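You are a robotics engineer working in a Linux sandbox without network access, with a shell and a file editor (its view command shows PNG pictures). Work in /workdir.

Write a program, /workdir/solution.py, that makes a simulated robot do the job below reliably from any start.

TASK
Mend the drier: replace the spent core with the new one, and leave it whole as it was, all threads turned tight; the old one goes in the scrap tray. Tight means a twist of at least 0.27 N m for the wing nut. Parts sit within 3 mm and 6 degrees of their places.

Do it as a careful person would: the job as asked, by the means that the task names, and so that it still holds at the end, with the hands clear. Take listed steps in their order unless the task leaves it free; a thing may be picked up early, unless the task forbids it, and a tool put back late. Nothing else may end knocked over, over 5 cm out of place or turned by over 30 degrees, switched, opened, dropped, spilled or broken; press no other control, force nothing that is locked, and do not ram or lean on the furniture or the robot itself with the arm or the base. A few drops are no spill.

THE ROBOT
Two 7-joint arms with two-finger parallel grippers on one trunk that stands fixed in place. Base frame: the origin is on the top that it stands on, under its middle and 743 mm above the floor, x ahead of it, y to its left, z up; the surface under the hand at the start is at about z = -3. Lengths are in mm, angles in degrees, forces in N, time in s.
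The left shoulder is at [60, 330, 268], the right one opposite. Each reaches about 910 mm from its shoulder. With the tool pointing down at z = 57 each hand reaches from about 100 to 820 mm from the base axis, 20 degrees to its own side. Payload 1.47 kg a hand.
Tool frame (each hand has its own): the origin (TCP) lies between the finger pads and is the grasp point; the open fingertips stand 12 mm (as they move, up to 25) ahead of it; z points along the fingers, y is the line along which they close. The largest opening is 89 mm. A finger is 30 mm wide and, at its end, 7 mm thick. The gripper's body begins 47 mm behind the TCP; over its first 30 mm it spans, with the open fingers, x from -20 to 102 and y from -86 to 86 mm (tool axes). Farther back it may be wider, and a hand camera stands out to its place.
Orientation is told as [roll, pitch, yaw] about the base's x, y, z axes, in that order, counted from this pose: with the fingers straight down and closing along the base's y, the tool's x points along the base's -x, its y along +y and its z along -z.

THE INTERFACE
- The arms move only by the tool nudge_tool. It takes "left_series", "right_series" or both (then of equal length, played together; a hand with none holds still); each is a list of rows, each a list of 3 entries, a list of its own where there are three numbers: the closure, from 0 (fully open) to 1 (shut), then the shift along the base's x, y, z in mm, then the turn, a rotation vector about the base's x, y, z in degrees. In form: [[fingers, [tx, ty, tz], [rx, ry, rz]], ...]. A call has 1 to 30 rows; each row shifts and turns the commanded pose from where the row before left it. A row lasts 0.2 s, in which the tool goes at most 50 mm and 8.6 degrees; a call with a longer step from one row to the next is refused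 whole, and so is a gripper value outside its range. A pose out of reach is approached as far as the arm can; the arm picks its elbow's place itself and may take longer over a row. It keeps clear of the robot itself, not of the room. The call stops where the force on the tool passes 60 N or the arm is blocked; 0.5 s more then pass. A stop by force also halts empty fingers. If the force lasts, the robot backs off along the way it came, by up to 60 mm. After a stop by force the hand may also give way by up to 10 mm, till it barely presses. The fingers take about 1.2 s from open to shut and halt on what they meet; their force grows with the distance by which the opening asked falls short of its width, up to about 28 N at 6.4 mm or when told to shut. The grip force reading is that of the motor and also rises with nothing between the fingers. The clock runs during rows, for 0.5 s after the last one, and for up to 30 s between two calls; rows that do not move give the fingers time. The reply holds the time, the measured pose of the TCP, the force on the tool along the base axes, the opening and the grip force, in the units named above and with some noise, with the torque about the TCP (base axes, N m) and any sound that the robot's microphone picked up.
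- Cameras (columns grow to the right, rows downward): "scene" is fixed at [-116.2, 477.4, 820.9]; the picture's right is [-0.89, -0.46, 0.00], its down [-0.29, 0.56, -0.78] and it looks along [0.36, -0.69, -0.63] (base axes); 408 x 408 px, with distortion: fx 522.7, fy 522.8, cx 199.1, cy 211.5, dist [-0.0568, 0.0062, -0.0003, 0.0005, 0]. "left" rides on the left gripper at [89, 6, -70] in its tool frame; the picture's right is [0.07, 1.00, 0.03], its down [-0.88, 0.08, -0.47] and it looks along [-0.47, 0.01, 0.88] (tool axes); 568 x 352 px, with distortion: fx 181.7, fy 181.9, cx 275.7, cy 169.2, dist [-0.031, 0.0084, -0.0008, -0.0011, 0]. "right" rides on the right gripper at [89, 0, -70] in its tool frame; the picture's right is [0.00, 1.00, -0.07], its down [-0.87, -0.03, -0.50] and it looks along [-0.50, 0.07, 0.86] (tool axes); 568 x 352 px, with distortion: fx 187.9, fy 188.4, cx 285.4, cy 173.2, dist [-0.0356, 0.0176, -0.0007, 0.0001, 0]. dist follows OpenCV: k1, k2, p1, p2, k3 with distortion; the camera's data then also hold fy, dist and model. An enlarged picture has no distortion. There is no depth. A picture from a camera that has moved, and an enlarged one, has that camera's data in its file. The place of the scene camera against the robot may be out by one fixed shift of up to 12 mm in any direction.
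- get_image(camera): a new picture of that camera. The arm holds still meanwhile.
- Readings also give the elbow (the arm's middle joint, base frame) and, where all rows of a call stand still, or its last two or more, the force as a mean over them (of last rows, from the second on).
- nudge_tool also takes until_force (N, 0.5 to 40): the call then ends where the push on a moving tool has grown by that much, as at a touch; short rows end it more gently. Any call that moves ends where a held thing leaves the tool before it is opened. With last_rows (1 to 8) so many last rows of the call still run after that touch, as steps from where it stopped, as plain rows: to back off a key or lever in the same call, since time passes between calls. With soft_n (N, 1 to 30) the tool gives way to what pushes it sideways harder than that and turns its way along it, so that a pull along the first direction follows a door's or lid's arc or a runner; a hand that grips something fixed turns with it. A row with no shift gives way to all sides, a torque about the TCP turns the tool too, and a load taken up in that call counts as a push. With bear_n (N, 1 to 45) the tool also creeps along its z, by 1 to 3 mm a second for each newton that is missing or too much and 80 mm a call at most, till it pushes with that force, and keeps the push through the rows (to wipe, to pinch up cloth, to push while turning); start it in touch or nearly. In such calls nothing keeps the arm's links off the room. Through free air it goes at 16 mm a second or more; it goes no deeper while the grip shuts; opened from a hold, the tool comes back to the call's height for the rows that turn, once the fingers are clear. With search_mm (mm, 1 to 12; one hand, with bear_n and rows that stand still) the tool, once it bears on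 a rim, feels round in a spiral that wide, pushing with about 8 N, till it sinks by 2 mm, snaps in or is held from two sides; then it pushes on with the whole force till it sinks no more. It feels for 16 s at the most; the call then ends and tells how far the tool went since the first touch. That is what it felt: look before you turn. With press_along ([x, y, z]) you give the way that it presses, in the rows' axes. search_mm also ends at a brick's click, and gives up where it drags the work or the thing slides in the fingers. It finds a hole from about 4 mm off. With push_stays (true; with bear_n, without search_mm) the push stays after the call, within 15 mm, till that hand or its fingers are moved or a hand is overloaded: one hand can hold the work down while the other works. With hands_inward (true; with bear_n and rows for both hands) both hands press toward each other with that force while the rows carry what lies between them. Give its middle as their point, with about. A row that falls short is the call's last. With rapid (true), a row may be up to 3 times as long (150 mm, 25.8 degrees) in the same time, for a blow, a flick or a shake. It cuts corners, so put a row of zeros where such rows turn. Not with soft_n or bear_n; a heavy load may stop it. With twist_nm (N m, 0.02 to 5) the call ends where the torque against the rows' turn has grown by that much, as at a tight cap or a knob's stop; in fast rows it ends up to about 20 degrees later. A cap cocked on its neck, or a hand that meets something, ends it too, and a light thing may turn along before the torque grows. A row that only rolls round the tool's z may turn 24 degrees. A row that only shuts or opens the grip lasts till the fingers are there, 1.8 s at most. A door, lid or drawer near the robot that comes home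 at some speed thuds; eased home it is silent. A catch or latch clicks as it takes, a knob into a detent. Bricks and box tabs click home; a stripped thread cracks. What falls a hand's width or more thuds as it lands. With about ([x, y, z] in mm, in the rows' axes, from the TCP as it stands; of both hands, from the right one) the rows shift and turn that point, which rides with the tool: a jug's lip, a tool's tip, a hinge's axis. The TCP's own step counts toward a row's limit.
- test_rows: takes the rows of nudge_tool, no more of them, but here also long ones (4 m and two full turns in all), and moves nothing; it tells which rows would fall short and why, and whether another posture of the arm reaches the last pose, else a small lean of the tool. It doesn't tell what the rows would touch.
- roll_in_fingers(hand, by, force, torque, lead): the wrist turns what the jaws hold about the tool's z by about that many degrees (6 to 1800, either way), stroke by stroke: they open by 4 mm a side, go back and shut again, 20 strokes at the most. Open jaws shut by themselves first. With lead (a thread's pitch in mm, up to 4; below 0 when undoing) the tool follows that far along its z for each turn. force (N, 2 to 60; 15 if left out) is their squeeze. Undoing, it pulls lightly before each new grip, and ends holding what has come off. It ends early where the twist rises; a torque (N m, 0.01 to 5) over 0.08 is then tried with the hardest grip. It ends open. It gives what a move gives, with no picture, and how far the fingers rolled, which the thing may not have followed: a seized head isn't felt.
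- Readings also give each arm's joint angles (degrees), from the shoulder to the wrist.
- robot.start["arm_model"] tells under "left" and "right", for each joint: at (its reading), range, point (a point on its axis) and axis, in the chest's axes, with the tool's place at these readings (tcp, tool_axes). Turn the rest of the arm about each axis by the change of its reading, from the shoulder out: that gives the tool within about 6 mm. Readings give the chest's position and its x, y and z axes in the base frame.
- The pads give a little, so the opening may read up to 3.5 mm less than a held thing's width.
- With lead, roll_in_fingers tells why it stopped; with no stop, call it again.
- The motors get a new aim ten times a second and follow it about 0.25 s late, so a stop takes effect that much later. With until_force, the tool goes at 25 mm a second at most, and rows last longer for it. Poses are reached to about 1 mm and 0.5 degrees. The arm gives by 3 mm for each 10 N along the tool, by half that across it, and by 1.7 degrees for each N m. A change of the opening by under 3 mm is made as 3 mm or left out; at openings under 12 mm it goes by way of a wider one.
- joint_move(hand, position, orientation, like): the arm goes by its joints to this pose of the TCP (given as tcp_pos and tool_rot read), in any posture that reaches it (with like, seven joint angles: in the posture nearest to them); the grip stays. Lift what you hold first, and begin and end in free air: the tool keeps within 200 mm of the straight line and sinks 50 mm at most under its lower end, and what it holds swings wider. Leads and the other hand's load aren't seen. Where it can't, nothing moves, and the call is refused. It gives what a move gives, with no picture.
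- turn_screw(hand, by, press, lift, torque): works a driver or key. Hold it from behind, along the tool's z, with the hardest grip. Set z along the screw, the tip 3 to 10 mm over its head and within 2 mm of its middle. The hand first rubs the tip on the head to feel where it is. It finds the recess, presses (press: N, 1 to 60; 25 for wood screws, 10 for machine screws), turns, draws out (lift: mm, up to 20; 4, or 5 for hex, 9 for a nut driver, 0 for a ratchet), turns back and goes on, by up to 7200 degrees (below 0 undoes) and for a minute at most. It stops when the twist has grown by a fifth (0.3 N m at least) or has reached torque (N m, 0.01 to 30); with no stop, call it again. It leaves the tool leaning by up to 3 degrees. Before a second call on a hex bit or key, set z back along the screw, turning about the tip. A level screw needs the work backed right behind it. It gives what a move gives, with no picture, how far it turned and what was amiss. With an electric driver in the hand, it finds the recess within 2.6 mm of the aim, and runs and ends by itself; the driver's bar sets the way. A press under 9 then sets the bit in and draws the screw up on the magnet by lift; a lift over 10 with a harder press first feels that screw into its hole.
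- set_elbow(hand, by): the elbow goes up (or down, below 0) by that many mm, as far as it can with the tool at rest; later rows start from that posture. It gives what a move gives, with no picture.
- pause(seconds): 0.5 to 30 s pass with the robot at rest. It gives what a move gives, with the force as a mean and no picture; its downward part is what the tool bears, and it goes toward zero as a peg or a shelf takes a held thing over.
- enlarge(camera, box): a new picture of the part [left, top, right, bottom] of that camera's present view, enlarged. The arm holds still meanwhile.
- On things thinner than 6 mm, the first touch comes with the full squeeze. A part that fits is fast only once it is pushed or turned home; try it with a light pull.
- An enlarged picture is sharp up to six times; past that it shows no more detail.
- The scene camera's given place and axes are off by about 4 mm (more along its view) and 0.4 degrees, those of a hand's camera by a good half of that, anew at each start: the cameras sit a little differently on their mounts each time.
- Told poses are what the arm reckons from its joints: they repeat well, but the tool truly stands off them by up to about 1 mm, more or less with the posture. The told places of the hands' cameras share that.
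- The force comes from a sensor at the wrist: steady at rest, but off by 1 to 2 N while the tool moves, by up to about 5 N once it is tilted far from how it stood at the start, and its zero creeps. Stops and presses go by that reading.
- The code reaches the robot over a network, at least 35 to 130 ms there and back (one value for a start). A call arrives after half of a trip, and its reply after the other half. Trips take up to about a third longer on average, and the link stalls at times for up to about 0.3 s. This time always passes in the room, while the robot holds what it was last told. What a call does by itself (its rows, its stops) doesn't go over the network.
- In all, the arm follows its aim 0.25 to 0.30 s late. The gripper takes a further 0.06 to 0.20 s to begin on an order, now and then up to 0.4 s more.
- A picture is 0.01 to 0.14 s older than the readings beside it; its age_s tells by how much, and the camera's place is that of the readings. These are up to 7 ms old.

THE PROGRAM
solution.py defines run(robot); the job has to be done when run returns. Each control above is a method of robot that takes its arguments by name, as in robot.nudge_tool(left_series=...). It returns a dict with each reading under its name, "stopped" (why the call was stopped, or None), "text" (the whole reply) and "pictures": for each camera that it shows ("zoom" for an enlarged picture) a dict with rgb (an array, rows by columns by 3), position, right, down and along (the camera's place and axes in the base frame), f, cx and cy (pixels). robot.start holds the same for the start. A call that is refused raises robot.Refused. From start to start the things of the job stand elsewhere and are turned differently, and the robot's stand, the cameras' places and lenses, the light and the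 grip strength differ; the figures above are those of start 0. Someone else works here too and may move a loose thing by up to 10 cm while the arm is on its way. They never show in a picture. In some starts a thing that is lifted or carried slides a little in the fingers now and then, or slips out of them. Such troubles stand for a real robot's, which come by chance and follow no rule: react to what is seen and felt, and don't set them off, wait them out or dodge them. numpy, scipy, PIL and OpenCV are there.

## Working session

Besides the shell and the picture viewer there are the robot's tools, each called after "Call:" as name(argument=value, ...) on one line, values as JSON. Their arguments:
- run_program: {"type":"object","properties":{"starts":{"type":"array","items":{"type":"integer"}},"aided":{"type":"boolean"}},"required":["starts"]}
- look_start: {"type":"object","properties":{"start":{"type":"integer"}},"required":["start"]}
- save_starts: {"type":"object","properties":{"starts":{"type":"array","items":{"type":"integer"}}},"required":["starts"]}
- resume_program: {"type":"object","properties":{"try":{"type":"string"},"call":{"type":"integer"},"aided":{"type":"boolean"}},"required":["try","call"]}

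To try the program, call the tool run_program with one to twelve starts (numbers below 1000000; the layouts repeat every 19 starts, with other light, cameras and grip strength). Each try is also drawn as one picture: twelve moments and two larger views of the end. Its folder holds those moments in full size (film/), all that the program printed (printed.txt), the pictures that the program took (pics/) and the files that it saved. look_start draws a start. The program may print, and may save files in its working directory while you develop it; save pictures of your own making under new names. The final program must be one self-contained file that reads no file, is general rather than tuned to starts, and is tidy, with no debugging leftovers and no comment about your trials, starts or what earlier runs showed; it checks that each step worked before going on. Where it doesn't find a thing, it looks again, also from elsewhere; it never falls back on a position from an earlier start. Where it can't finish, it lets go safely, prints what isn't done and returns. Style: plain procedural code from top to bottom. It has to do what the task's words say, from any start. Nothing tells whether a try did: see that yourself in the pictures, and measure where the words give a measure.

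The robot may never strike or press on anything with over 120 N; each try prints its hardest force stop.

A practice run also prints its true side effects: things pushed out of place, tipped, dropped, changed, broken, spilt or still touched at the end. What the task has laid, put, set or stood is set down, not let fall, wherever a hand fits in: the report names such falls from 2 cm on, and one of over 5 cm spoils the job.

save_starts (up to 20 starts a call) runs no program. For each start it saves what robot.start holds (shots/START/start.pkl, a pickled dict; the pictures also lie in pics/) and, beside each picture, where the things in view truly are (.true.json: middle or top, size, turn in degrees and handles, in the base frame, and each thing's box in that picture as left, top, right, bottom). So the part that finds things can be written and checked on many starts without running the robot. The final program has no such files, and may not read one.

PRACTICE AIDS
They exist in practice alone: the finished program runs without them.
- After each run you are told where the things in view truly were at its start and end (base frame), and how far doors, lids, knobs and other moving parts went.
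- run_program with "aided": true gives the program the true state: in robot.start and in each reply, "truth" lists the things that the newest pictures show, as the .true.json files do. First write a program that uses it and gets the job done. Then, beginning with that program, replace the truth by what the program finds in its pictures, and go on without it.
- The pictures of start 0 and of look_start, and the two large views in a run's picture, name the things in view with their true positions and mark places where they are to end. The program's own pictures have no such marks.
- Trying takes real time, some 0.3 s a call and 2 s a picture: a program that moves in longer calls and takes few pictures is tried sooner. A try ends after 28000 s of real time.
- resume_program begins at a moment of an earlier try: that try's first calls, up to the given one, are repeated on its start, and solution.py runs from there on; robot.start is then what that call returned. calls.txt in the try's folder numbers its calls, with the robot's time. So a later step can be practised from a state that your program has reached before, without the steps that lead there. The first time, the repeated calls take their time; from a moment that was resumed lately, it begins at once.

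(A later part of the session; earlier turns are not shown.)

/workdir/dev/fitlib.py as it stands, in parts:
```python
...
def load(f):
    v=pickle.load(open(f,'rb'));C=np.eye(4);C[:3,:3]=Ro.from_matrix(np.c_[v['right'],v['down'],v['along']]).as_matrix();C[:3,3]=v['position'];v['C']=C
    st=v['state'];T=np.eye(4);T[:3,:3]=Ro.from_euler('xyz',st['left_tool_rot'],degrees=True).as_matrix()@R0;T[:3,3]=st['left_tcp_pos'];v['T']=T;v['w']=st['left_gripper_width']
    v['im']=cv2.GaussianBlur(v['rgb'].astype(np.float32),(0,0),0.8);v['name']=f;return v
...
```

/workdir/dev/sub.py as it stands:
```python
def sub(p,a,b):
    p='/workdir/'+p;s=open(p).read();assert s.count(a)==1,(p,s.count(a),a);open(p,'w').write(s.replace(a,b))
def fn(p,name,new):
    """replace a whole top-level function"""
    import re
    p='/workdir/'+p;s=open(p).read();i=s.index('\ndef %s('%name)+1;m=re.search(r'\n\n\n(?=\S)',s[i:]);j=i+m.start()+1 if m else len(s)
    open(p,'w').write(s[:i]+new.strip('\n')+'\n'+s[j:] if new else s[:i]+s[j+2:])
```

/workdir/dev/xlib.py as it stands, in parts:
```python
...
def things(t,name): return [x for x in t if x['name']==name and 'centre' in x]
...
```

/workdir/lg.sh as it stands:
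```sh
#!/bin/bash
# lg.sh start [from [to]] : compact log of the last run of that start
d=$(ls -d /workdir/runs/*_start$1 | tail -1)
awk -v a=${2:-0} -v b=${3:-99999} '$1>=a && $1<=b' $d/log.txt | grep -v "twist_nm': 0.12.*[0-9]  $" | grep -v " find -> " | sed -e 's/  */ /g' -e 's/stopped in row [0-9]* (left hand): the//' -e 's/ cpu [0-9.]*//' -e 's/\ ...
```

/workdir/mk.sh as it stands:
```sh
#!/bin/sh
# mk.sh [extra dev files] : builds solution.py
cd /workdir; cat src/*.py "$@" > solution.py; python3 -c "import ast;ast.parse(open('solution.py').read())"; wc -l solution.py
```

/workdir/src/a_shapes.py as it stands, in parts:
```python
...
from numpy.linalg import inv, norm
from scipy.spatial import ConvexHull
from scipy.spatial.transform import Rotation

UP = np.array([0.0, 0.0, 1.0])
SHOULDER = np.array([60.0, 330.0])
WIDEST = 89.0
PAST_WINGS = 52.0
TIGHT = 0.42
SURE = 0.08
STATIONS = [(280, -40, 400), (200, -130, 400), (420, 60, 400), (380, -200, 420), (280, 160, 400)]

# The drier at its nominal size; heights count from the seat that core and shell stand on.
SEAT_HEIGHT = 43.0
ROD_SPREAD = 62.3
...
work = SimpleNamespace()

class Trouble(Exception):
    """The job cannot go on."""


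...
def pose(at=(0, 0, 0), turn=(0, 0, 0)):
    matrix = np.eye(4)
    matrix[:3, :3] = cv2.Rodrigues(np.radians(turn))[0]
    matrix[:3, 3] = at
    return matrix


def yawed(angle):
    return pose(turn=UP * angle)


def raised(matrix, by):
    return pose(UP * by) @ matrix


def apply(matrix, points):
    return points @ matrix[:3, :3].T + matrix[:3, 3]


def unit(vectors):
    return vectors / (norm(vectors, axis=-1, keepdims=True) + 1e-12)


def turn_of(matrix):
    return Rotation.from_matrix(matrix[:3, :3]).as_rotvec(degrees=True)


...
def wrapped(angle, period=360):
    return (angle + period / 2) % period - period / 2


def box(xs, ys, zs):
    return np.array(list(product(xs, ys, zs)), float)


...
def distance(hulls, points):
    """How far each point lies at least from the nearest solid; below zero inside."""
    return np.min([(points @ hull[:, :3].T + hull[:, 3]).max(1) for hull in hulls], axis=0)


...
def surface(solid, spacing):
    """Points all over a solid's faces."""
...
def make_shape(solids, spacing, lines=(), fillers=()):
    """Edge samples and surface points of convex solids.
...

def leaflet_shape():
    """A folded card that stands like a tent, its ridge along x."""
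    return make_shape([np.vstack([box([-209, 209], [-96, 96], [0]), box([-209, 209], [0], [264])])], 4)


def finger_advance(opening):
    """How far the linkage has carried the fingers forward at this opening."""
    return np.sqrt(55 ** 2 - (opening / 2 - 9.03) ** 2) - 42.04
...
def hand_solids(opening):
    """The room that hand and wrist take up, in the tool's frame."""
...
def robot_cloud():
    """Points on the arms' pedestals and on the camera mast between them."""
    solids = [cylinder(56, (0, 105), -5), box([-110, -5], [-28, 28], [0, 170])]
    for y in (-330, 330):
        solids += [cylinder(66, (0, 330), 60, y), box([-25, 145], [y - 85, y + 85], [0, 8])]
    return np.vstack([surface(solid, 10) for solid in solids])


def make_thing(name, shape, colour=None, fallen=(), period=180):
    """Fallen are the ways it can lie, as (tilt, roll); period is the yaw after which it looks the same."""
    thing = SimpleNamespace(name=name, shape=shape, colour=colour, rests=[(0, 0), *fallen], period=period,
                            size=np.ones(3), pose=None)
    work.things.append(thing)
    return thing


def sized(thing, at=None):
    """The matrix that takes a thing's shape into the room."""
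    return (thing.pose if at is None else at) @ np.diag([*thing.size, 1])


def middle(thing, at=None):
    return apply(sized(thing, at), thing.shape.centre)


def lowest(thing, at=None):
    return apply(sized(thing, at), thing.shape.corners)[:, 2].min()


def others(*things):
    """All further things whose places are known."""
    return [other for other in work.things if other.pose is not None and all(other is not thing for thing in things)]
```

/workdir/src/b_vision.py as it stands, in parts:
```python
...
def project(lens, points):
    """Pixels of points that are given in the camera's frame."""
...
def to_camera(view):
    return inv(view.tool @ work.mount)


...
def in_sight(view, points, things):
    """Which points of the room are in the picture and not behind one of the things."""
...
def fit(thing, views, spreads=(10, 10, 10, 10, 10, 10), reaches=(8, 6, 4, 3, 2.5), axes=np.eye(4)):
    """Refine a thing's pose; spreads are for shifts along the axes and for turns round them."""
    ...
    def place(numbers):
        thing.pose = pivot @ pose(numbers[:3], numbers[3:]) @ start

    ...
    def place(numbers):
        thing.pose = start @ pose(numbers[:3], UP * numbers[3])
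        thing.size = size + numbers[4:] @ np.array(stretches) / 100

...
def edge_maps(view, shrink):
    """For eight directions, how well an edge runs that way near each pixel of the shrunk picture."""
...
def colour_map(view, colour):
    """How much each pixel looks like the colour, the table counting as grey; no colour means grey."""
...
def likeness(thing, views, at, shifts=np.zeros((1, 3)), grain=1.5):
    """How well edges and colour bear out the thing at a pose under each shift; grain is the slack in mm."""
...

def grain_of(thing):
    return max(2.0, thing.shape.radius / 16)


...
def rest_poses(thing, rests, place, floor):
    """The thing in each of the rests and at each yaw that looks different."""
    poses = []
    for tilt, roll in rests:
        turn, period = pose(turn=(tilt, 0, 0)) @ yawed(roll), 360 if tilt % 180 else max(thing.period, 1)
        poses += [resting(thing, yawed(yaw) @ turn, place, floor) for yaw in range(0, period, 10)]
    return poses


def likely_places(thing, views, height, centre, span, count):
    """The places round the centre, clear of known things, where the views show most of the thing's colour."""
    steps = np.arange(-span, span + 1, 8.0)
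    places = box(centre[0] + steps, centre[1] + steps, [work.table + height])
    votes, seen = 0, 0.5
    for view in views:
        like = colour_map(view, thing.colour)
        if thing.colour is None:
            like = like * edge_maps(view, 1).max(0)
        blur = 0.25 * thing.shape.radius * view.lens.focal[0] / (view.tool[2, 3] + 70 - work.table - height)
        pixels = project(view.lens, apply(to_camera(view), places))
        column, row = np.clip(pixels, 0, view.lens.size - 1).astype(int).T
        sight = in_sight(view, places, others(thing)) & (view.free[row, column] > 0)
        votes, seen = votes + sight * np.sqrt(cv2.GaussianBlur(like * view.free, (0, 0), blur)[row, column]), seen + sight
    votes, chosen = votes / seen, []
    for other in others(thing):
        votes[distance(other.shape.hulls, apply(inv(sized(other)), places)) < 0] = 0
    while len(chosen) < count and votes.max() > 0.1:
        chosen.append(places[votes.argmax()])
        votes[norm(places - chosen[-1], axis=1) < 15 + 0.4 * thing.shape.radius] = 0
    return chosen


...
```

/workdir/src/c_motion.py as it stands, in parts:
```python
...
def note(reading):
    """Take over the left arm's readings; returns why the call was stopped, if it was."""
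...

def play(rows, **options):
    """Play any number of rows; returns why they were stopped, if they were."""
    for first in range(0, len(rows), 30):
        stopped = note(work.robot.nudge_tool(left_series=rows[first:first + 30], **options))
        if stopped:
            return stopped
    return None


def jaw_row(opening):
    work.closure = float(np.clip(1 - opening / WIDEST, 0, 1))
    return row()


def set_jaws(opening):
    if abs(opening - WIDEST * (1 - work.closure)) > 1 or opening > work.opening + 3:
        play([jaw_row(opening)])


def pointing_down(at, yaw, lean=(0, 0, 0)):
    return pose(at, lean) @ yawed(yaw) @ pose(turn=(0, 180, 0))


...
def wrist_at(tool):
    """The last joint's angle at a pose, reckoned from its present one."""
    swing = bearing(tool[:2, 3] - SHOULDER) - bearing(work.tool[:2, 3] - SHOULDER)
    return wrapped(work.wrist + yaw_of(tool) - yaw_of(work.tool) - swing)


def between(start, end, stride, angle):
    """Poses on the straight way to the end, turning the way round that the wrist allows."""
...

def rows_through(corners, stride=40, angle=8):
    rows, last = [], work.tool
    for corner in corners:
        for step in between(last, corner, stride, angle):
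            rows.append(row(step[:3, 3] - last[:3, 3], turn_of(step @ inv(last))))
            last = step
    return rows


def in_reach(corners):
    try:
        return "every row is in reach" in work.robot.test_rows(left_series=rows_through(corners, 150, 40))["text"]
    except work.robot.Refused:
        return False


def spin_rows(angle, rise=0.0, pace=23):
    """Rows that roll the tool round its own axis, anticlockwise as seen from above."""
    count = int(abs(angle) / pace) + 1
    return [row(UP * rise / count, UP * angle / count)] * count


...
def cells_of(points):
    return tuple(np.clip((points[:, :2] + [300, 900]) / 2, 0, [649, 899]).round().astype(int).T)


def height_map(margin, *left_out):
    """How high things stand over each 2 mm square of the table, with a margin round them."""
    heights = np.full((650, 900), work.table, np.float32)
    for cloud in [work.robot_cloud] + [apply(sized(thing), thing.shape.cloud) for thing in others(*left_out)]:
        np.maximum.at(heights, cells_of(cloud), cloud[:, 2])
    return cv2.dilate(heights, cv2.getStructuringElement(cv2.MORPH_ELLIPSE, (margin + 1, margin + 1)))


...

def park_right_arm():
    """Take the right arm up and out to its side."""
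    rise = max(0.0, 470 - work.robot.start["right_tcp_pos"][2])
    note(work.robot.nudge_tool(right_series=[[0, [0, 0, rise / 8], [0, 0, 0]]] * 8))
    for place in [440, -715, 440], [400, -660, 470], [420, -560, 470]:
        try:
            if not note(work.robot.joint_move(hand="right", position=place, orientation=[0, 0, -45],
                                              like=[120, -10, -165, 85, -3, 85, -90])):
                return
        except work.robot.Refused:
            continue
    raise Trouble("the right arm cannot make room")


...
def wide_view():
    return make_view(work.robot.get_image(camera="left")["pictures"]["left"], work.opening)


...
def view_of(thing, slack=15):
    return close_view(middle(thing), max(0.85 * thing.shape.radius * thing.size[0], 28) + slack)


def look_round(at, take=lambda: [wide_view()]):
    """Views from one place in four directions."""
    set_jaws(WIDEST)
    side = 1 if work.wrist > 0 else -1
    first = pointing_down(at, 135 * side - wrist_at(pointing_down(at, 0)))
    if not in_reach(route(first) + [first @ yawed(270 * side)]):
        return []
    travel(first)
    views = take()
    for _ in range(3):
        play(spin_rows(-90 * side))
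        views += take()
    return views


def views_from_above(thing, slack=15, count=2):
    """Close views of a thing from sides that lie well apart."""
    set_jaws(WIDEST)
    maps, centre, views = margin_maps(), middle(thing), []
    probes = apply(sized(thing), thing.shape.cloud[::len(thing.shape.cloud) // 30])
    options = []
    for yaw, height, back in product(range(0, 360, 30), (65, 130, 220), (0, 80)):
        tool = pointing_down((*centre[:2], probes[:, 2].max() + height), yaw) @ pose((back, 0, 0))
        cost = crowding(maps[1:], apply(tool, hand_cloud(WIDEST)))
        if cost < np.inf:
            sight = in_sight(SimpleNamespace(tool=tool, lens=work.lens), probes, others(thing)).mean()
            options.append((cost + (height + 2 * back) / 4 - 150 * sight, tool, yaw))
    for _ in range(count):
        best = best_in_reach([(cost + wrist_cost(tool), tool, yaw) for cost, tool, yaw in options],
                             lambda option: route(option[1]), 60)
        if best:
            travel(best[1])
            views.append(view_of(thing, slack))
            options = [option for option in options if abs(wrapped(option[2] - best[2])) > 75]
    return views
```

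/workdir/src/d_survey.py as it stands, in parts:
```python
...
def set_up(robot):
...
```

```bash
cd /workdir && for s in 208 191 206; do echo == $s; W=220 ./lg.sh $s 600 | grep -E "Tz|tighten|screw_down" | awk '/Tz/{ for(i=1;i<=NF;i++) if($i=="F") y=$(i-1); for(i=1;i<=NF;i++) if($i=="Tz") t=$(i+1); if ($0 ~ /until/) next; printf "%s:%s%s ", y, t, ($0 ~ /grew/ ? "*" : ""); next} {print "\n" $1,$2,$3,$4}' | tr -s '\n' | cut -c1-700; done; cat runs/013_start208/printed.txt; tail -5 runs/013_start208/calls.txt | cut -c1-300
```

```text
== 208
59.8:-0.03* 
642.1 screw_down -> True
48.4:0.15 47.1:0.13 46.0:0.13 45.0:0.14 43.6:0.12 42.3:0.15 41.4:0.21 40.0:0.18 38.8:0.21 37.6:0.23 36.4:0.24 35.3:0.26 34.2:0.27 33.1:0.34 32.1:0.39 
662.1 tighten -> False
32.9:-0.12 31.3:-0.35* 
683.5 screw_down -> True
30.0:0.15 29.2:0.25 28.2:0.36 27.1:0.46 
687.8 tighten -> True
44.6:-0.02 -69.9:-0.02 82.9:-0.07* 
838.1 screw_down -> True
858.2 tighten -> False
50.9:-0.08* 
878.5 screw_down -> True
28.5:0.12 27.5:0.11 
898.8 tighten -> False
21.5:-0.15* 
916.7 screw_down -> True
18.1:0.13 17.2:0.12 15.8:0.13 14.6:0.11 13.5:0.14 10.9:0.12 10.1:0.12 8.7:0.12 7.3:0.13 6.6:0.13 5.1:0.13 3.7:0.12 2.9:0.12 1.5:0.14 0.5:0.15 -0.8:0.11 -2.1:0.19 -3.4:0.2 -4.3:0.21 -5.6:0.18 -6.9:0.16 
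937.1 tighten -> False
-11.3:-0.19* 
957.9 screw_down -> True
-11.8:0.2 -12.8:0.23 -14.0:0.13 -15.2:0.15 -16.4:0.16 -17.6:0.19 -18.8:0.19 -20.0:0.22 -21.1:0.19 -22.2:0.23 -23.4:0.21 -24.6:0.28 -25.9:0.3 -27.2:0.23 -28.2:0.27 -29.4:0.31 -30.6:0.3 -31.9:0.32 -33.1:0.34 -34.3:0.31 -35.4:0.34 -36.6:0.32 -38.0:0.36 -38.9:0.36 
978.1 tighten -> False
-39.2:-0.29* 
998.0 screw_down -> True
-40.5:0.31 -41.6:0.38 -42.8:0.38 -44.0:0.37 -45.3:0.39 -46.2:0.39 -47.6:0.42 -48.6:0.47 
1005.6 tighten -> True
== 191
-170.2:-0.1 
679.1 screw_down -> True
-170.7:0.25 -171.9:0.21 -173.0:0.16 -174.1:0.36 -175.1:0.35 -176.2:0.4 -177.5:0.46 
684.7 tighten -> True
86.5:0.02 -33.3:-0.01 -145.6:-0.03* 
860.0 screw_down -> True
-146.4:0.12 -147.7:0.16 -151.3:0.15 -152.3:0.21 -153.5:0.26 -154.6:0.33 -155.7:0.21 -156.9:0.24 -158.1:0.39 -159.2:0.42 -160.6:0.44 
870.4 tighten -> True
== 206
85.8:-0.02 
632.5 screw_down -> True
84.0:0.13 81.7:0.21 80.3:0.16 78.2:0.19 77.0:0.24 75.8:0.31 74.5:0.31 73.3:0.36 72.2:0.38 71.1:0.38 70.1:0.25 69.0:0.38 67.6:0.32 66.6:0.56 
646.6 tighten -> True
117.1:0.02 2.1:0.02 137.4:-0.05 
805.3 screw_down -> True
132.9:0.12 128.2:0.12 127.0:0.13 125.9:0.11 122.1:0.12 121.0:0.13 119.8:0.16 118.8:0.13 117.2:0.15 116.2:0.15 115.0:0.13 112.9:0.16 111.5:0.12 110.3:0.2 109.0:0.19 
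825.1 tighten -> False
108.7:-0.01* 
849.9 screw_down -> True
106.8:0.22 105.6:0.12 104.3:0.21 103.2:0.25 102.0:0.23 100.9:0.25 99.4:0.13 98.6:0.22 97.3:0.31 96.1:0.29 95.1:0.36 94.0:0.23 92.9:0.37 91.5:0.32 90.5:0.36 89.1:0.41 88.2:0.49 
864.7 tighten -> True
The drier is mended.
700 1011.7 s test_rows
701 1015.7 s nudge_tool
702 1015.8 s enlarge
703 1017.1 s nudge_tool
704 1019.4 s nudge_tool
```

```bash
cd /workdir && grep -h -o "w [0-9.]* stopped.*" runs/013_start*/log.txt | sed 's/^w [0-9.]* //; s/row [0-9]*/row N/' | sort | uniq -c; grep -h "left the\|held" runs/013_start20[24]/log.txt | cut -c1-200; grep -h " x " runs/013_start*/log.txt | cut -c8-200 | sed 's/[0-9.]\+/N/g' | sort | uniq -c; python3 - <<'E'
import pickle,numpy as np
s=pickle.load(open('shots/0/start.pkl','rb'))
m=s['arm_model']['left']
print({k:(v if k!='joints' else None) for k,v in m.items()})
for j in m['joints']: print(j)
E
grep -h look_in_hand runs/013_start*/log.txt | sed 's/.*-> //; s/\[.*grip/ grip/; s/ c[0-9]* cpu.*//' | sort | awk '{printf "%s; ", $0} NR%2==0{print ""}' | tr -s ' '
```

```text
      1 stopped in row N (left hand): the arm was bl 
      1 stopped in row N (left hand): the force on t 
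     41 stopped in row N (left hand): the force on th 
      2 stopped in row N (left hand): the held thing  
      3 stopped in row N (left hand): the torque gre 
      9 stopped in row N (left hand): the torque grew 
 153.3   . {} [369.5, -170.3, 183.8] -119.7 F [0.2, 0.1, 0.6] Tz 0.0 w 0.0 stopped in row 9 (left hand): the held thing  
 330.8   . {} [254.4, -96.2, 257.5] 178.0 F [0.5, -0.1, 0.0] Tz 0.01 w 0.0 stopped in row 5 (left hand): the held thing  
      1    x left hand would fall short: row N, N, N, N, N, N (row N: the arm would meet the other arm; short by N mm and N degrees; anoth
      4   x left hand would fall short: row N, N (row N: the arm is stretched; short by N mm and N degrees; no clear posture reaches the
      5   x left hand would fall short: row N, N (row N: the arm is stretched; short by N mm and N degrees; no clear posture reaches the 
      2   x left hand would fall short: row N, N, N (row N: the arm is stretched; short by N mm and N degrees; no clear posture reaches
      8   x left hand would fall short: row N, N, N (row N: the arm is stretched; short by N mm and N degrees; no clear posture reaches 
     21   x left hand would fall short: row N, N, N (row N: the arm is stretched; short by N mm and N degrees; no clear posture reaches t
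      2   x left hand would fall short: row N, N, N, N (row N: the arm is stretched; short by N mm and N degrees; no clear posture reac
     20   x left hand would fall short: row N, N, N, N (row N: the arm is stretched; short by N mm and N degrees; no clear posture reach
      5   x left hand would fall short: row N, N, N, N (row N: the arm is stretched; short by N mm and N degrees; no clear posture reache
      4   x left hand would fall short: row N, N, N, N (row N: the arm is stretched; short by N mm and N degrees; no clear posture reaches
      2   x left hand would fall short: row N, N, N, N, N (row N: the arm is stretched; short by N mm and N degrees; no clear posture r
      3   x left hand would fall short: row N, N, N, N, N (row N: the arm is stretched; short by N mm and N degrees; no clear posture re
      2   x left hand would fall short: row N, N, N, N, N (row N: the arm is stretched; short by N mm and N degrees; no clear posture rea
      2   x left hand would fall short: row N, N, N, N, N (row N: the arm is stretched; short by N mm and N degrees; no clear posture reac
      1   x left hand would fall short: row N, N, N, N, N, N (row N: the arm is stretched; short by N mm and N degrees; no clear posture
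      1   x left hand would fall short: row N, N, N, N, N, N (row N: the arm is stretched; short by N mm and N degrees; no clear posture 
      1   x left hand would fall short: row N, N, N, N, N, N, N, N, N (row N: the arm is stretched; short by N mm and N degrees; no cle
{'at': [49.07, -20.77, -12.85, 106.23, -4.57, 93.99, -143.26], 'range': [[-175.0, 175.0], [-116.0, 118.0], [-175.0, 175.0], [-3.0, 181.0], [-175.0, 175.0], [-95.0, 178.0], [-175.0, 175.0]], 'point': [[60.0, 330.0, 0.0], [60.0, 330.0, 0.0], [-8.1, 408.5, 274.0], [32.1, 380.0, 292.1], [305.3, 183.9, 393.4], [305.3, 183.9, 393.4], [366.3, 138.5, 296.5]], 'axis': [[0.0, 0.0, -1.0], [0.7556, 0.6551, 0.0], [0.2323, -0.2679, -0.935], [0.6004, 0.7958, -0.0789], [-0.7997, 0.5963, -0.0706], [0.5978, 0.8017, 0.0006], [-0.0011, 0.0001, 1.0]], 'slides': [False, False, False, False, False, False, False], 'tcp': [366.5, 138.5, 146.7], 'tool_axes': [[-1.0, -0.0005, -0.0011], [-0.0005, 1.0, -0.0001], [0.0011, -0.0001, -1.0]]}
False shell grip [ 0.3 0.1 140.3] [0.3 0.1] q 0.22 l 0.03; False shell grip [ 1.3 -0.1 150.3] [0.1 0.1] q 0.15 l 0.02; 
False shell grip [ 1.7 0.9 146.4] [-0.2 -0.5] q 0.21 l 0.03; False shell grip [ -2.8 0.3 145. ] [ 0.9 -0.1] q 0.36 l 0.06; 
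True new core grip [ 0.8 -0.2 75.4] [0.3 0.1] q 0.70 l 0.16; True new core grip [-0.5 0.3 74.8] [ 0.8 -0.2] q 0.78 l 0.21; 
True new core grip [-1.2 0.1 77.5] [0.2 0.1] q 0.73 l 0.23; True shell grip [ 0. 0.6 143. ] [-0.1 -0.3] q 0.80 l 0.26; 
True shell grip [ 0.5 0.4 141.7] [-0.4 -0.2] q 0.76 l 0.21; True shell grip [ 0.6 0.3 141.6] [-0.4 -0.2] q 0.78 l 0.22; 
True shell grip [ -0.4 0.2 145.3] [ 0.1 -0.1] q 0.79 l 0.21; True shell grip [ -0.5 -0.6 137.5] [0.2 0.3] q 0.79 l 0.19; 
True shell grip [ -0.6 -0.6 141.4] [0.3 0.3] q 0.79 l 0.21; True shell grip [ -0.7 0.1 143.9] [-0.1 -0.1] q 0.82 l 0.23; 
True shell grip [ -0.7 0.1 145.4] [ 0.2 -0.1] q 0.81 l 0.21; True shell grip [ -1.3 0.2 145.2] [ 0.5 -0.1] q 0.81 l 0.22; 
True shell grip [ -1.8 -1. 143.4] [0.3 0.4] q 0.80 l 0.21; True shell grip [ -2. -1. 143.6] [0.4 0.4] q 0.81 l 0.24; 
True spent core grip [-0.6 -0.5 75.4] [0.6 0.4] q 0.61 l 0.22; True spent core grip [-0.9 -0.2 75.4] [0.8 0.2] q 0.75 l 0.23; 
True spent core grip [-2.3 0.1 76.8] [ 1.1 -0.1] q 0.73 l 0.23; True spring plate grip [ 0.5 -0. 39.7] [-0.9 -0.4] q 0.67 l 0.19; 
True spring plate grip [-0.2 -0.1 38.8] [-0.4 -0. ] q 0.63 l 0.18; True spring plate grip [-0.5 -0.2 41.5] [1.2 0.2] q 0.67 l 0.21; 
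True spring plate grip [-0.6 0.1 40.1] [ 0.7 -0.1] q 0.63 l 0.16; True spring plate grip [-0.8 0.1 39.9] [1.3 0.2] q 0.74 l 0.14; 
True spring plate grip [-1.2 -0.2 44.7] [-2.2 0.1] q 0.61 l 0.18; True wing nut grip [ 0. 0.1 39.6] [-0.4 0. ] q 0.61 l 0.10; 
True wing nut grip [ 0. 0.1 39.9] [ 0. -0.] q 0.68 l 0.06; True wing nut grip [ 0.1 0.1 39.5] [-0.2 -0. ] q 0.64 l 0.10; 
True wing nut grip [ 0.1 0.2 40.9] [-0. -0.2] q 0.72 l 0.13; True wing nut grip [ 0.2 0. 40.6] [-0.3 0.1] q 0.70 l 0.11; 
True wing nut grip [ 0.2 0.1 39.1] [-0.3 -0. ] q 0.58 l 0.10; True wing nut grip [ 0.2 -0.1 37.6] [-0.4 0.1] q 0.80 l 0.09; 
True wing nut grip [ 0.3 -0. 41.1] [-0. -0.1] q 0.68 l 0.07; True wing nut grip [ 0.4 -0. 39.8] [-0.7 0.1] q 0.67 l 0.09; 
True wing nut grip [ 0.4 -0.1 41.2] [-0.7 0.1] q 0.73 l 0.09; True wing nut grip [ 0.7 -0.1 40.6] [-0.1 0. ] q 0.71 l 0.11; 
True wing nut grip [ 0.8 0.2 41.4] [-0.1 -0.2] q 0.78 l 0.10; True wing nut grip [ 1. -0.1 41.7] [-0.8 -0.1] q 0.71 l 0.06; 
True wing nut grip [ 1.1 -0.2 37.9] [-0.5 0. ] q 0.69 l 0.05; True wing nut grip [-0.1 0. 39.9] [-0.3 -0.2] q 0.69 l 0.06; 
True wing nut grip [-0.3 0. 38.5] [ 0.3 -0.1] q 0.80 l 0.06; True wing nut grip [-0.3 -0.2 39.2] [-0.1 0.5] q 0.76 l 0.10; 
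True wing nut grip [-0.4 0. 40.5] [ 0.1 -0. ] q 0.74 l 0.10; True wing nut grip [-0.4 0.2 40.4] [ 0. -0.1] q 0.74 l 0.10; 
True wing nut grip [-0.5 -0.2 40.9] [-0.1 0.2] q 0.74 l 0.10; True wing nut grip [-0.6 -0.1 39.2] [0. 0.2] q 0.65 l 0.07; 
True wing nut grip [-1.2 0.1 39.1] [ 1.9 -0.3] q 0.72 l 0.06; Traceback (most recent call last):
  File "<stdin>", line 5, in <module>
KeyError: 'joints'
```

```bash
cd /workdir && cat > dev/exp_reach.py <<'E'

import re
def run(robot):
    set_up(robot)
    park_right_arm()
    r = robot.pause(seconds=0.5); print(r['right_joint angles'], r['right_elbow'])
    def scan(tag):
        for at in (144, -171, 183), (135, -185, 180), (46, -218, 66), (96, -220, 66), (46, -218, 120):
            for lean in (0, 12, 24):
                if lean and at[2] > 150: continue
                s = ''
                for w in range(-165, 166, 30):
                    t = pointing_down(at, w - wrist_at(pointing_down(at, 0)), (-lean, 0, 0))
                    s += '#' if in_reach([raised(t, 380 - at[2]), t]) else '.'
                print(tag, at, lean, s, 'yaw at wrist 0: %.0f' % -wrist_at(pointing_down(at, 0)))
    play(rows_through([pointing_down((220, -60, 400), -wrist_at(pointing_down((220, -60, 400), 0)))]))
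    print(work.wrist)
    scan('A')
    for p, o, like in (([420, -800, 330], [0, 0, -45], [127, -35, -175, 100, 0, 70, -90]),):
        try:
            r = robot.joint_move(hand='right', position=[520, -860, 480], orientation=o, like=like); print(r['right_joint angles'], r['right_elbow'], r['stopped'])
        except robot.Refused as e: print(e)
    scan('B')
    r = robot.pause(seconds=0.5); print(r['left_joint angles'], r['left_elbow'])
E
./mk.sh dev/exp_reach.py
```

```text
1324 solution.py
```

Call:
run_program(starts=[200], aided=true)

```text
start 200: the program ran to its end; ended at 46 s after 270 calls; force stops 0; side effects: none; picture: runs/014_start200/film.png
truly, at the start (base frame, mm): new core middle [46.0, -218.0, 39.0], turned -98.0 degrees; drier shell middle [152.0, -111.0, 110.0], turned -97.0 degrees; wing nut middle [159.0, -52.0, 166.0], turned -97.0 degrees; wing nut middle [144.0, -171.0, 168.0], turned 113.0 degrees; leaflet middle [380.0, -367.0, 124.0], turned -117.0 degrees
truly, at the end (base frame, mm): new core middle [46.0, -218.0, 39.0], turned -98.0 degrees; drier shell middle [152.0, -111.0, 110.0], turned -97.0 degrees; wing nut middle [159.0, -52.0, 166.0], turned -97.0 degrees; wing nut middle [144.0, -171.0, 168.0], turned 113.0 degrees
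[96.6, -41.8, -92.2, 50.5, -48.4, 117.0, -158.4] [134.9, -519.0, 484.9]
-2.0
A (144, -171, 183) 0 ####.####### yaw at wrist 0: 101
A (135, -185, 180) 0 ####..###### yaw at wrist 0: 100
A (46, -218, 66) 0 ............ yaw at wrist 0: 90
A (46, -218, 66) 12 #..........# yaw at wrist 0: 90
A (46, -218, 66) 24 #..........# yaw at wrist 0: 90
A (96, -220, 66) 0 ............ yaw at wrist 0: 96
A (96, -220, 66) 12 #.........## yaw at wrist 0: 96
A (96, -220, 66) 24 #.........## yaw at wrist 0: 96
A (46, -218, 120) 0 ............ yaw at wrist 0: 90
A (46, -218, 120) 12 ##.........# yaw at wrist 0: 90
A (46, -218, 120) 24 ##.....#...# yaw at wrist 0: 90
it found no way there; nothing moved
B (144, -171, 183) 0 ####.####### yaw at wrist 0: 101
B (135, -185, 180) 0 ####..###### yaw at wrist 0: 100
B (46, -218, 66) 0 ............ yaw at wrist 0: 90
B (46, -218, 66) 12 #..........# yaw at wrist 0: 90
B (46, -218, 66) 24 #..........# yaw at wrist 0: 90
B (96, -220, 66) 0 ............ yaw at wrist 0: 96
B (96, -220, 66) 12 #.........## yaw at wrist 0: 96
B (96, -220, 66) 24 #.........## yaw at wrist 0: 96
B (46, -218, 120) 0 ............ yaw at wrist 0: 90
B (46, -218, 120) 12 ##.........# yaw at wrist 0: 90
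B (46, -218, 120) 24 ##.....#...# yaw at wrist 0: 90
[52.1, -9.6, 13.7, 98.6, 2.2, 90.6, -2.2] [51.3, 320.9, 565.0]
```

```bash
cd /workdir && mkdir -p old && cp -r src old/src_v1 && python3 - <<'E'
import sys; sys.path.insert(0,'dev')
from sub import *
A='src/a_shapes.py'
sub(A,"from scipy.spatial import ConvexHull\n","from scipy.spatial import ConvexHull, KDTree\n")
sub(A,'''WIDEST = 89.0
PAST_WINGS = 52.0
TIGHT = 0.42
SURE = 0.08
STATIONS = [(280, -40, 400), (200, -130, 400), (420, 60, 400), (380, -200, 420), (280, 160, 400)]
''','''WIDEST = 89.0
PAST_WINGS = 52.0  # the opening at which the fingers pass round a nut's wings
FRONT = 625.0  # the hand stays on this side of the table's far edge
HIGH = 360.0  # the hand is clear of the parts here, however they lie
TIGHT = 0.42  # N m
SURE = 0.08  # the least score of a fit that is believed
STATIONS = [(280, -40, 400), (200, -130, 400), (420, 60, 400), (380, -200, 420), (280, 160, 400)]
''')
sub(A,'''class Trouble(Exception):
    """The job cannot go on."""
''','''class Mishap(Exception):
    """A step has gone wrong; the job goes on once the things have been looked at again."""


class Trouble(Exception):
    """The job cannot go on."""
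''')
fn(A,'leaflet_shape','''
def leaflet_shape():
    """A folded card that stands like a tent, its ridge along x; the hand keeps well off the ridge."""
    shape = make_shape([np.vstack([box([-209, 209], [-96, 96], [0]), box([-209, 209], [0], [264])])], 4)
    shape.cloud = surface(np.vstack([box([-220, 220], [-98, 98], [0]), box([-220, 220], [-4, 4], [285])]), 8)
    return shape
''')
sub(A,"return np.vstack([surface(solid, 10) for solid in solids])","return np.vstack([surface(solid, 8) for solid in solids])")
fn(A,'make_thing','''
def make_thing(name, shape, colour=None, fallen=(), period=180):
    """Fallen are the ways it can lie, as (tilt, roll); period is the yaw after which it looks the same."""
    thing = SimpleNamespace(name=name, shape=shape, colour=colour, rests=[(0, 0), *fallen], period=period,
                            size=np.ones(3), pose=None, clues=[], in_doubt=True, set_down=False)
    work.things.append(thing)
    return thing
''')
sub(A,'''def others(*things):''','''def highest(thing):
    return apply(sized(thing), thing.shape.corners)[:, 2].max()


def others(*things):''')

B='src/b_vision.py'
fn(B,'grain_of','')
fn(B,'search','''
def search(thing, views, starts, span, rises=(0,)):
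    """Shift each start pose level by up to span and up by the rises; returns (likeness, pose), the best first."""
    grain = max(2.0, thing.shape.radius / 16)
    steps = grain * np.arange(-np.ceil(span / grain), np.ceil(span / grain) + 1)
    shifts, found = box(steps, steps, rises), []
    for start in starts:
        scores = likeness(thing, views, start, shifts, grain)
        found.append((scores.max(), pose(shifts[scores.argmax()]) @ start))
    return best_first(found)


def best_first(entries):
    return sorted(entries, key=lambda entry: -entry[0])


def spun(thing, at):
    """The thing turned round its own axis into each pose that looks different."""
    return [at @ yawed(yaw) for yaw in range(0, thing.period, 10)]


def nearest_twin(thing, at, other):
    """Of the poses that look the same, the one that is turned least from the other pose."""
    return at @ yawed(thing.period * round(turn_of(inv(at) @ other)[2] / thing.period))
''')
sub(B,"360 if tilt % 180 else max(thing.period, 1)","360 if tilt % 180 else thing.period")
fn(B,'likely_places','''
def any_poses(thing, place):
    """The thing turned in all ways, with its middle at the place."""
    turns = [yawed(yaw) @ pose(turn=(tilt, 0, 0)) @ yawed(roll)
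             for tilt in range(10, 180, 16)
             for yaw in np.arange(0, 360, 16 / np.sin(np.radians(tilt)))
             for roll in range(0, thing.period, 18)]
    return [pose(place - middle(thing, turn)) @ turn for turn in turns]


def table_grid(xs, ys, height=0.0, step=8):
    return box(np.arange(*xs, step), np.arange(*ys, step), [work.table + height])


def outside(places, things):
    """How far each place lies at least outside all the things."""
    return np.min([distance(thing.shape.hulls, apply(inv(sized(thing)), places)) for thing in things]
                  + [np.full(len(places), np.inf)], axis=0)


def likely_spots(thing, views, spots, height, count):
    """Those of the spots over which, at that height, the views show most of the thing's colour."""
    spots = spots[outside(spots + height * UP, others(thing)) > min(0.4 * height, 15)]
    places, votes, seen = spots + height * UP, 0, 0.5
    for view in views:
        like = colour_map(view, thing.colour)
        if thing.colour is None:
            like = like * edge_maps(view, 1).max(0)
        blur = 0.25 * thing.shape.radius * view.lens.focal[0] / (view.tool[2, 3] + 70 - work.table - height)
        pixels = project(view.lens, apply(to_camera(view), places))
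        column, row = np.clip(pixels, 0, view.lens.size - 1).astype(int).T
        sight = in_sight(view, places, others(thing)) & (view.free[row, column] > 0)
        votes = votes + sight * np.sqrt(cv2.GaussianBlur(like * view.free, (0, 0), blur)[row, column])
        seen = seen + sight
    votes, chosen = votes / seen, []
    while len(chosen) < count and votes.max() > 0.1:
        chosen.append(spots[votes.argmax()])
        votes[norm(spots - chosen[-1], axis=1) < 15 + 0.4 * thing.shape.radius] = 0
    return chosen
''')
fn(B,'sweep','''
def sweep(thing, views, rests, spots, count):
    """Search the spots for a thing that rests on them; returns (likeness, pose) for the likely ones."""
    height = np.mean([middle(thing, at)[2] for at in rest_poses(thing, rests, np.zeros(3), 0)])
    return best_first(search(thing, views, rest_poses(thing, rests, spot, spot[2]), 12 + 0.25 * thing.shape.radius)[0]
                      for spot in likely_spots(thing, views, spots, height, count))


def plausible(thing):
    """Whether a part lies above the table and not in the place of another of its kind."""
    twins = [other for other in others(thing) if other.shape is thing.shape]
    return lowest(thing) > work.table - 8 and all(norm(middle(twin) - middle(thing)) > 12 for twin in twins)


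def identify(thing, views, starts, span, rises=(0,)):
    """Fit a part from the likeliest of the start poses; returns whether the views bear it out."""
    before, tried, results = thing.pose, [], []
    for _, start in search(thing, views, starts, span, rises)[:max(4, len(starts) // 4)]:
        turns = [norm(turn_of(inv(other) @ nearest_twin(thing, start, other))) for other in tried]
        if len(tried) < 8 and min(turns + [180]) > 15:
            tried.append(start)
            thing.pose = start
            share = fit(thing, views)
            results.append((share * likeness(thing, views, thing.pose)[0] * plausible(thing), thing.pose))
    score, best = best_first(results)[0]
    thing.pose = nearest_twin(thing, best, before) if score > SURE else before
    return score > SURE
''')

C='src/c_motion.py'
fn(C,'play','''
def play(rows, **options):
    """Play any number of rows; returns why they were stopped, if they were."""
    for first in range(0, len(rows), 30):
        opening, thing = work.opening, work.held
        stopped = note(work.robot.nudge_tool(left_series=rows[first:first + 30], **options))
        if thing and work.opening < opening - 3:
            note(work.robot.pause(seconds=2))
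            if work.opening < 2:
                thing.clues.append(thing.pose)
                work.held = thing.pose = None
            raise Mishap(f"the {thing.name} has slipped")
        if stopped:
            return stopped
    return None
''')
s=open(C).read()
i=s.index('def height_map(');j=s.index('def park_right_arm')
s=s[:i]+'''def room_round(*left_out):
    """The known things as a tree of points, and as maps of their heights with a narrow and a wide margin."""
    cloud = np.vstack([work.robot_cloud] + [apply(sized(thing), thing.shape.cloud) for thing in others(*left_out)])
    heights = np.full((650, 900), work.table, np.float32)
    np.maximum.at(heights, cells_of(cloud), cloud[:, 2])
    narrow, wide = (cv2.dilate(heights, cv2.getStructuringElement(cv2.MORPH_ELLIPSE, (size, size))) for size in (5, 15))
    return SimpleNamespace(tree=KDTree(cloud, balanced_tree=False), narrow=narrow, wide=wide)


def depth(heights, points):
    """How far the points reach under the map of heights."""
    return (heights[cells_of(points)] - points[:, 2]).max()


def hand_cloud(opening):
    opening = 2 * round(min(opening, WIDEST) / 2)
    if opening not in work.hand_clouds:
        work.hand_clouds[opening] = np.vstack([surface(solid, 7) for solid in hand_solids(opening)])
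    return work.hand_clouds[opening]


def outward(tool):
    return unit(np.r_[tool[:2, 3] - SHOULDER, 0])


def arm_cloud(tool, opening):
    """Points on the hand, and on the end of the forearm, which joins the wrist from the elbow's side."""
    axis, to_elbow = tool[:3, 2], unit(0.6 * UP - outward(tool))
    joint = tool[:3, 3] - 247 * axis + 76 * unit(to_elbow - (to_elbow @ axis) * axis)
    balls = [joint + length * to_elbow + 58 * work.ball for length in (0, 50, 100)]
    return np.vstack([apply(tool, hand_cloud(opening))] + balls)


def hand_level(tool, opening):
    """The highest table over which the hand has room; only its fingertips may touch."""
    cloud = hand_cloud(opening)
    return (apply(tool, cloud)[:, 2] + np.where(cloud[:, 2] > -25, 2.5, -8)).min()


def way_in(room, tool, opening):
    """Poses back along the tool's axis, up to the first one from which the way up is free."""
    poses = [tool]
    while len(poses) < 16 and depth(room.narrow, apply(poses[-1], hand_cloud(opening))) > 3:
        poses.append(poses[-1] @ pose(-8 * UP))
    return poses


def crowding(room, tool, opening):
    """What it costs to bring the hand to a pose; endless where there is no room."""
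    if tool[:3, 2] @ outward(tool) > 0.6 or hand_level(tool, opening) < work.table:
        return np.inf
    cost = 0.0
    for step in way_in(room, tool, opening):
        points = arm_cloud(raised(step, 3), opening)
        gaps = room.tree.query(points, distance_upper_bound=30)[0]
        if gaps.min() < 4 or points[:, 0].max() > FRONT:
            return np.inf
        cost += 4 * sum(np.sqrt((gaps < margin).sum()) for margin in (8, 16, 30))
    return cost


def wrist_cost(tool):
    wrist = wrist_at(tool)
    return np.inf if abs(wrist) > 171 else abs(wrist - work.wrist) / 12 + max(0, abs(wrist) - 140) / 2


def route(target):
    """The corners of the way to a target: out, up, across, down and in."""
    room = room_round(work.held)
    start, end = (way_in(room, tool, work.opening)[-1] for tool in (work.tool, target))
    load = apply(sized(work.held, work.grip), work.held.shape.cloud) if work.held else np.zeros((1, 3))
    level = max(step[2, 3] + depth(room.wide, np.vstack([arm_cloud(step, work.opening), apply(step, load)]))
                for step in [start] + between(start, end, 10, 6))
    far = norm(end[:2, 3] - start[:2, 3]) > 120 and not work.held
    level = max(level + 18, end[2, 3], work.table + 190 * far)
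    return [start, raised(start, max(0, level - start[2, 3])), raised(end, level - end[2, 3]), end, target]


def follow(corners):
    stopped = play(rows_through(corners, 22 if work.held else 42))
    if stopped:
        raise Mishap("the hand was " + stopped)


def travel(target):
    """Go to the target over whatever is in the way, with a look before a long way down."""
    corners = route(target)
    if corners[2][2, 3] - 40 > target[2, 3] and target[2, 3] < work.table + 180:
        follow(corners[:3])
        watch_for_moved_things()
        corners = corners[3:]
    follow(corners)
    if norm(target[:3, 3] - work.tool[:3, 3]) > 12:
        raise Mishap("the hand has fallen short of its target")


def best_in_reach(options, corners_of):
    """Of (cost, ...) options, the cheapest one whose corners the arm can follow."""
    for option in sorted(options, key=lambda option: option[0])[:150]:
        if option[0] < np.inf and in_reach(corners_of(option)):
            return option
    return None


def withdraw():
    """Take the hand high up over the table and set it upright."""
    tools = [pointing_down(at, yaw) for at in STATIONS for yaw in range(0, 360, 30)]
    best = best_in_reach([(norm(tool[:3, 3] - work.tool[:3, 3]) + wrist_cost(tool), tool) for tool in tools],
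                         lambda option: route(option[1]))
    travel(best[1] if best else raised(work.tool, 150))


'''+s[j:]
open(C,'w').write(s)
fn(C,'rows_through','''
def rows_through(corners, stride=40, angle=8):
    rows, last = [], work.tool
    for corner in corners:
        if not np.allclose(corner, last, atol=1e-6):
            for step in between(last, corner, stride, angle):
                rows.append(row(step[:3, 3] - last[:3, 3], turn_of(step @ inv(last))))
                last = step
    return rows or [row()]
''')
fn(C,'look_round','''
def look_round(at, take=lambda: [wide_view()]):
    """Views from one place in four directions."""
    side = 1 if work.wrist > 0 else -1
    first = pointing_down(at, 135 * side - wrist_at(pointing_down(at, 0)))
    if not in_reach(route(first) + [first @ yawed(270 * side)]):
        return []
    travel(first)
    set_jaws(WIDEST)
    views = take()
    for _ in range(3):
        play(spin_rows(-90 * side))
        views += take()
    return views
''')
fn(C,'views_from_above','''
def views_from_above(thing, slack=15, least=0.0):
    """Two close views of a thing from sides that lie well apart, with the hand at least that high."""
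    room, centre, views, options = room_round(), middle(thing), [], []
    probes = apply(sized(thing), thing.shape.cloud[::len(thing.shape.cloud) // 30])
    least = max(least, highest(thing) + 65, work.table + 115)
    for yaw, height, back in product(range(0, 360, 30), (0, 65, 155), (-70, 0, 80)):
        tool = pointing_down((*centre[:2], least + height), yaw) @ pose((back, 0, 0))
        sight = in_sight(SimpleNamespace(tool=tool, lens=work.lens), probes, others(thing)).mean()
        if sight > 0.3:
            options.append((crowding(room, tool, WIDEST) + height / 4 + abs(back) / 2 - 150 * sight, tool, yaw))
    for _ in range(2):
        best = best_in_reach([(cost + wrist_cost(tool), tool, yaw) for cost, tool, yaw in options],
                             lambda option: route(option[1]))
        if best:
            travel(best[1])
            set_jaws(WIDEST)
            views.append(view_of(thing, slack))
            options = [option for option in options if abs(wrapped(option[2] - best[2])) > 75]
    return views


def watch_for_moved_things():
    """See that nobody has moved one of the tall things on the table round the hand."""
    near = [thing for thing in (work.tray, work.fresh, work.shell)
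            if thing is not work.held and thing.pose is not None and thing.pose[2, 3] < work.table + 8
            and norm(thing.pose[:2, 3] - work.tool[:2, 3]) < 300]
    views = [wide_view()] if near else []
    for thing in near:
        before, starts = thing.pose, spun(thing, thing.pose)
        (there, _), (anywhere, at) = search(thing, views, starts, 8)[0], search(thing, views, starts, 110)[0]
        if anywhere > 1.6 * there and identify(thing, views, [at], 4) and norm((thing.pose - before)[:2, 3]) > 12:
            raise Mishap(f"the {thing.name} has been moved")
        thing.pose = before
''')
E
```

```text
(no output)
```

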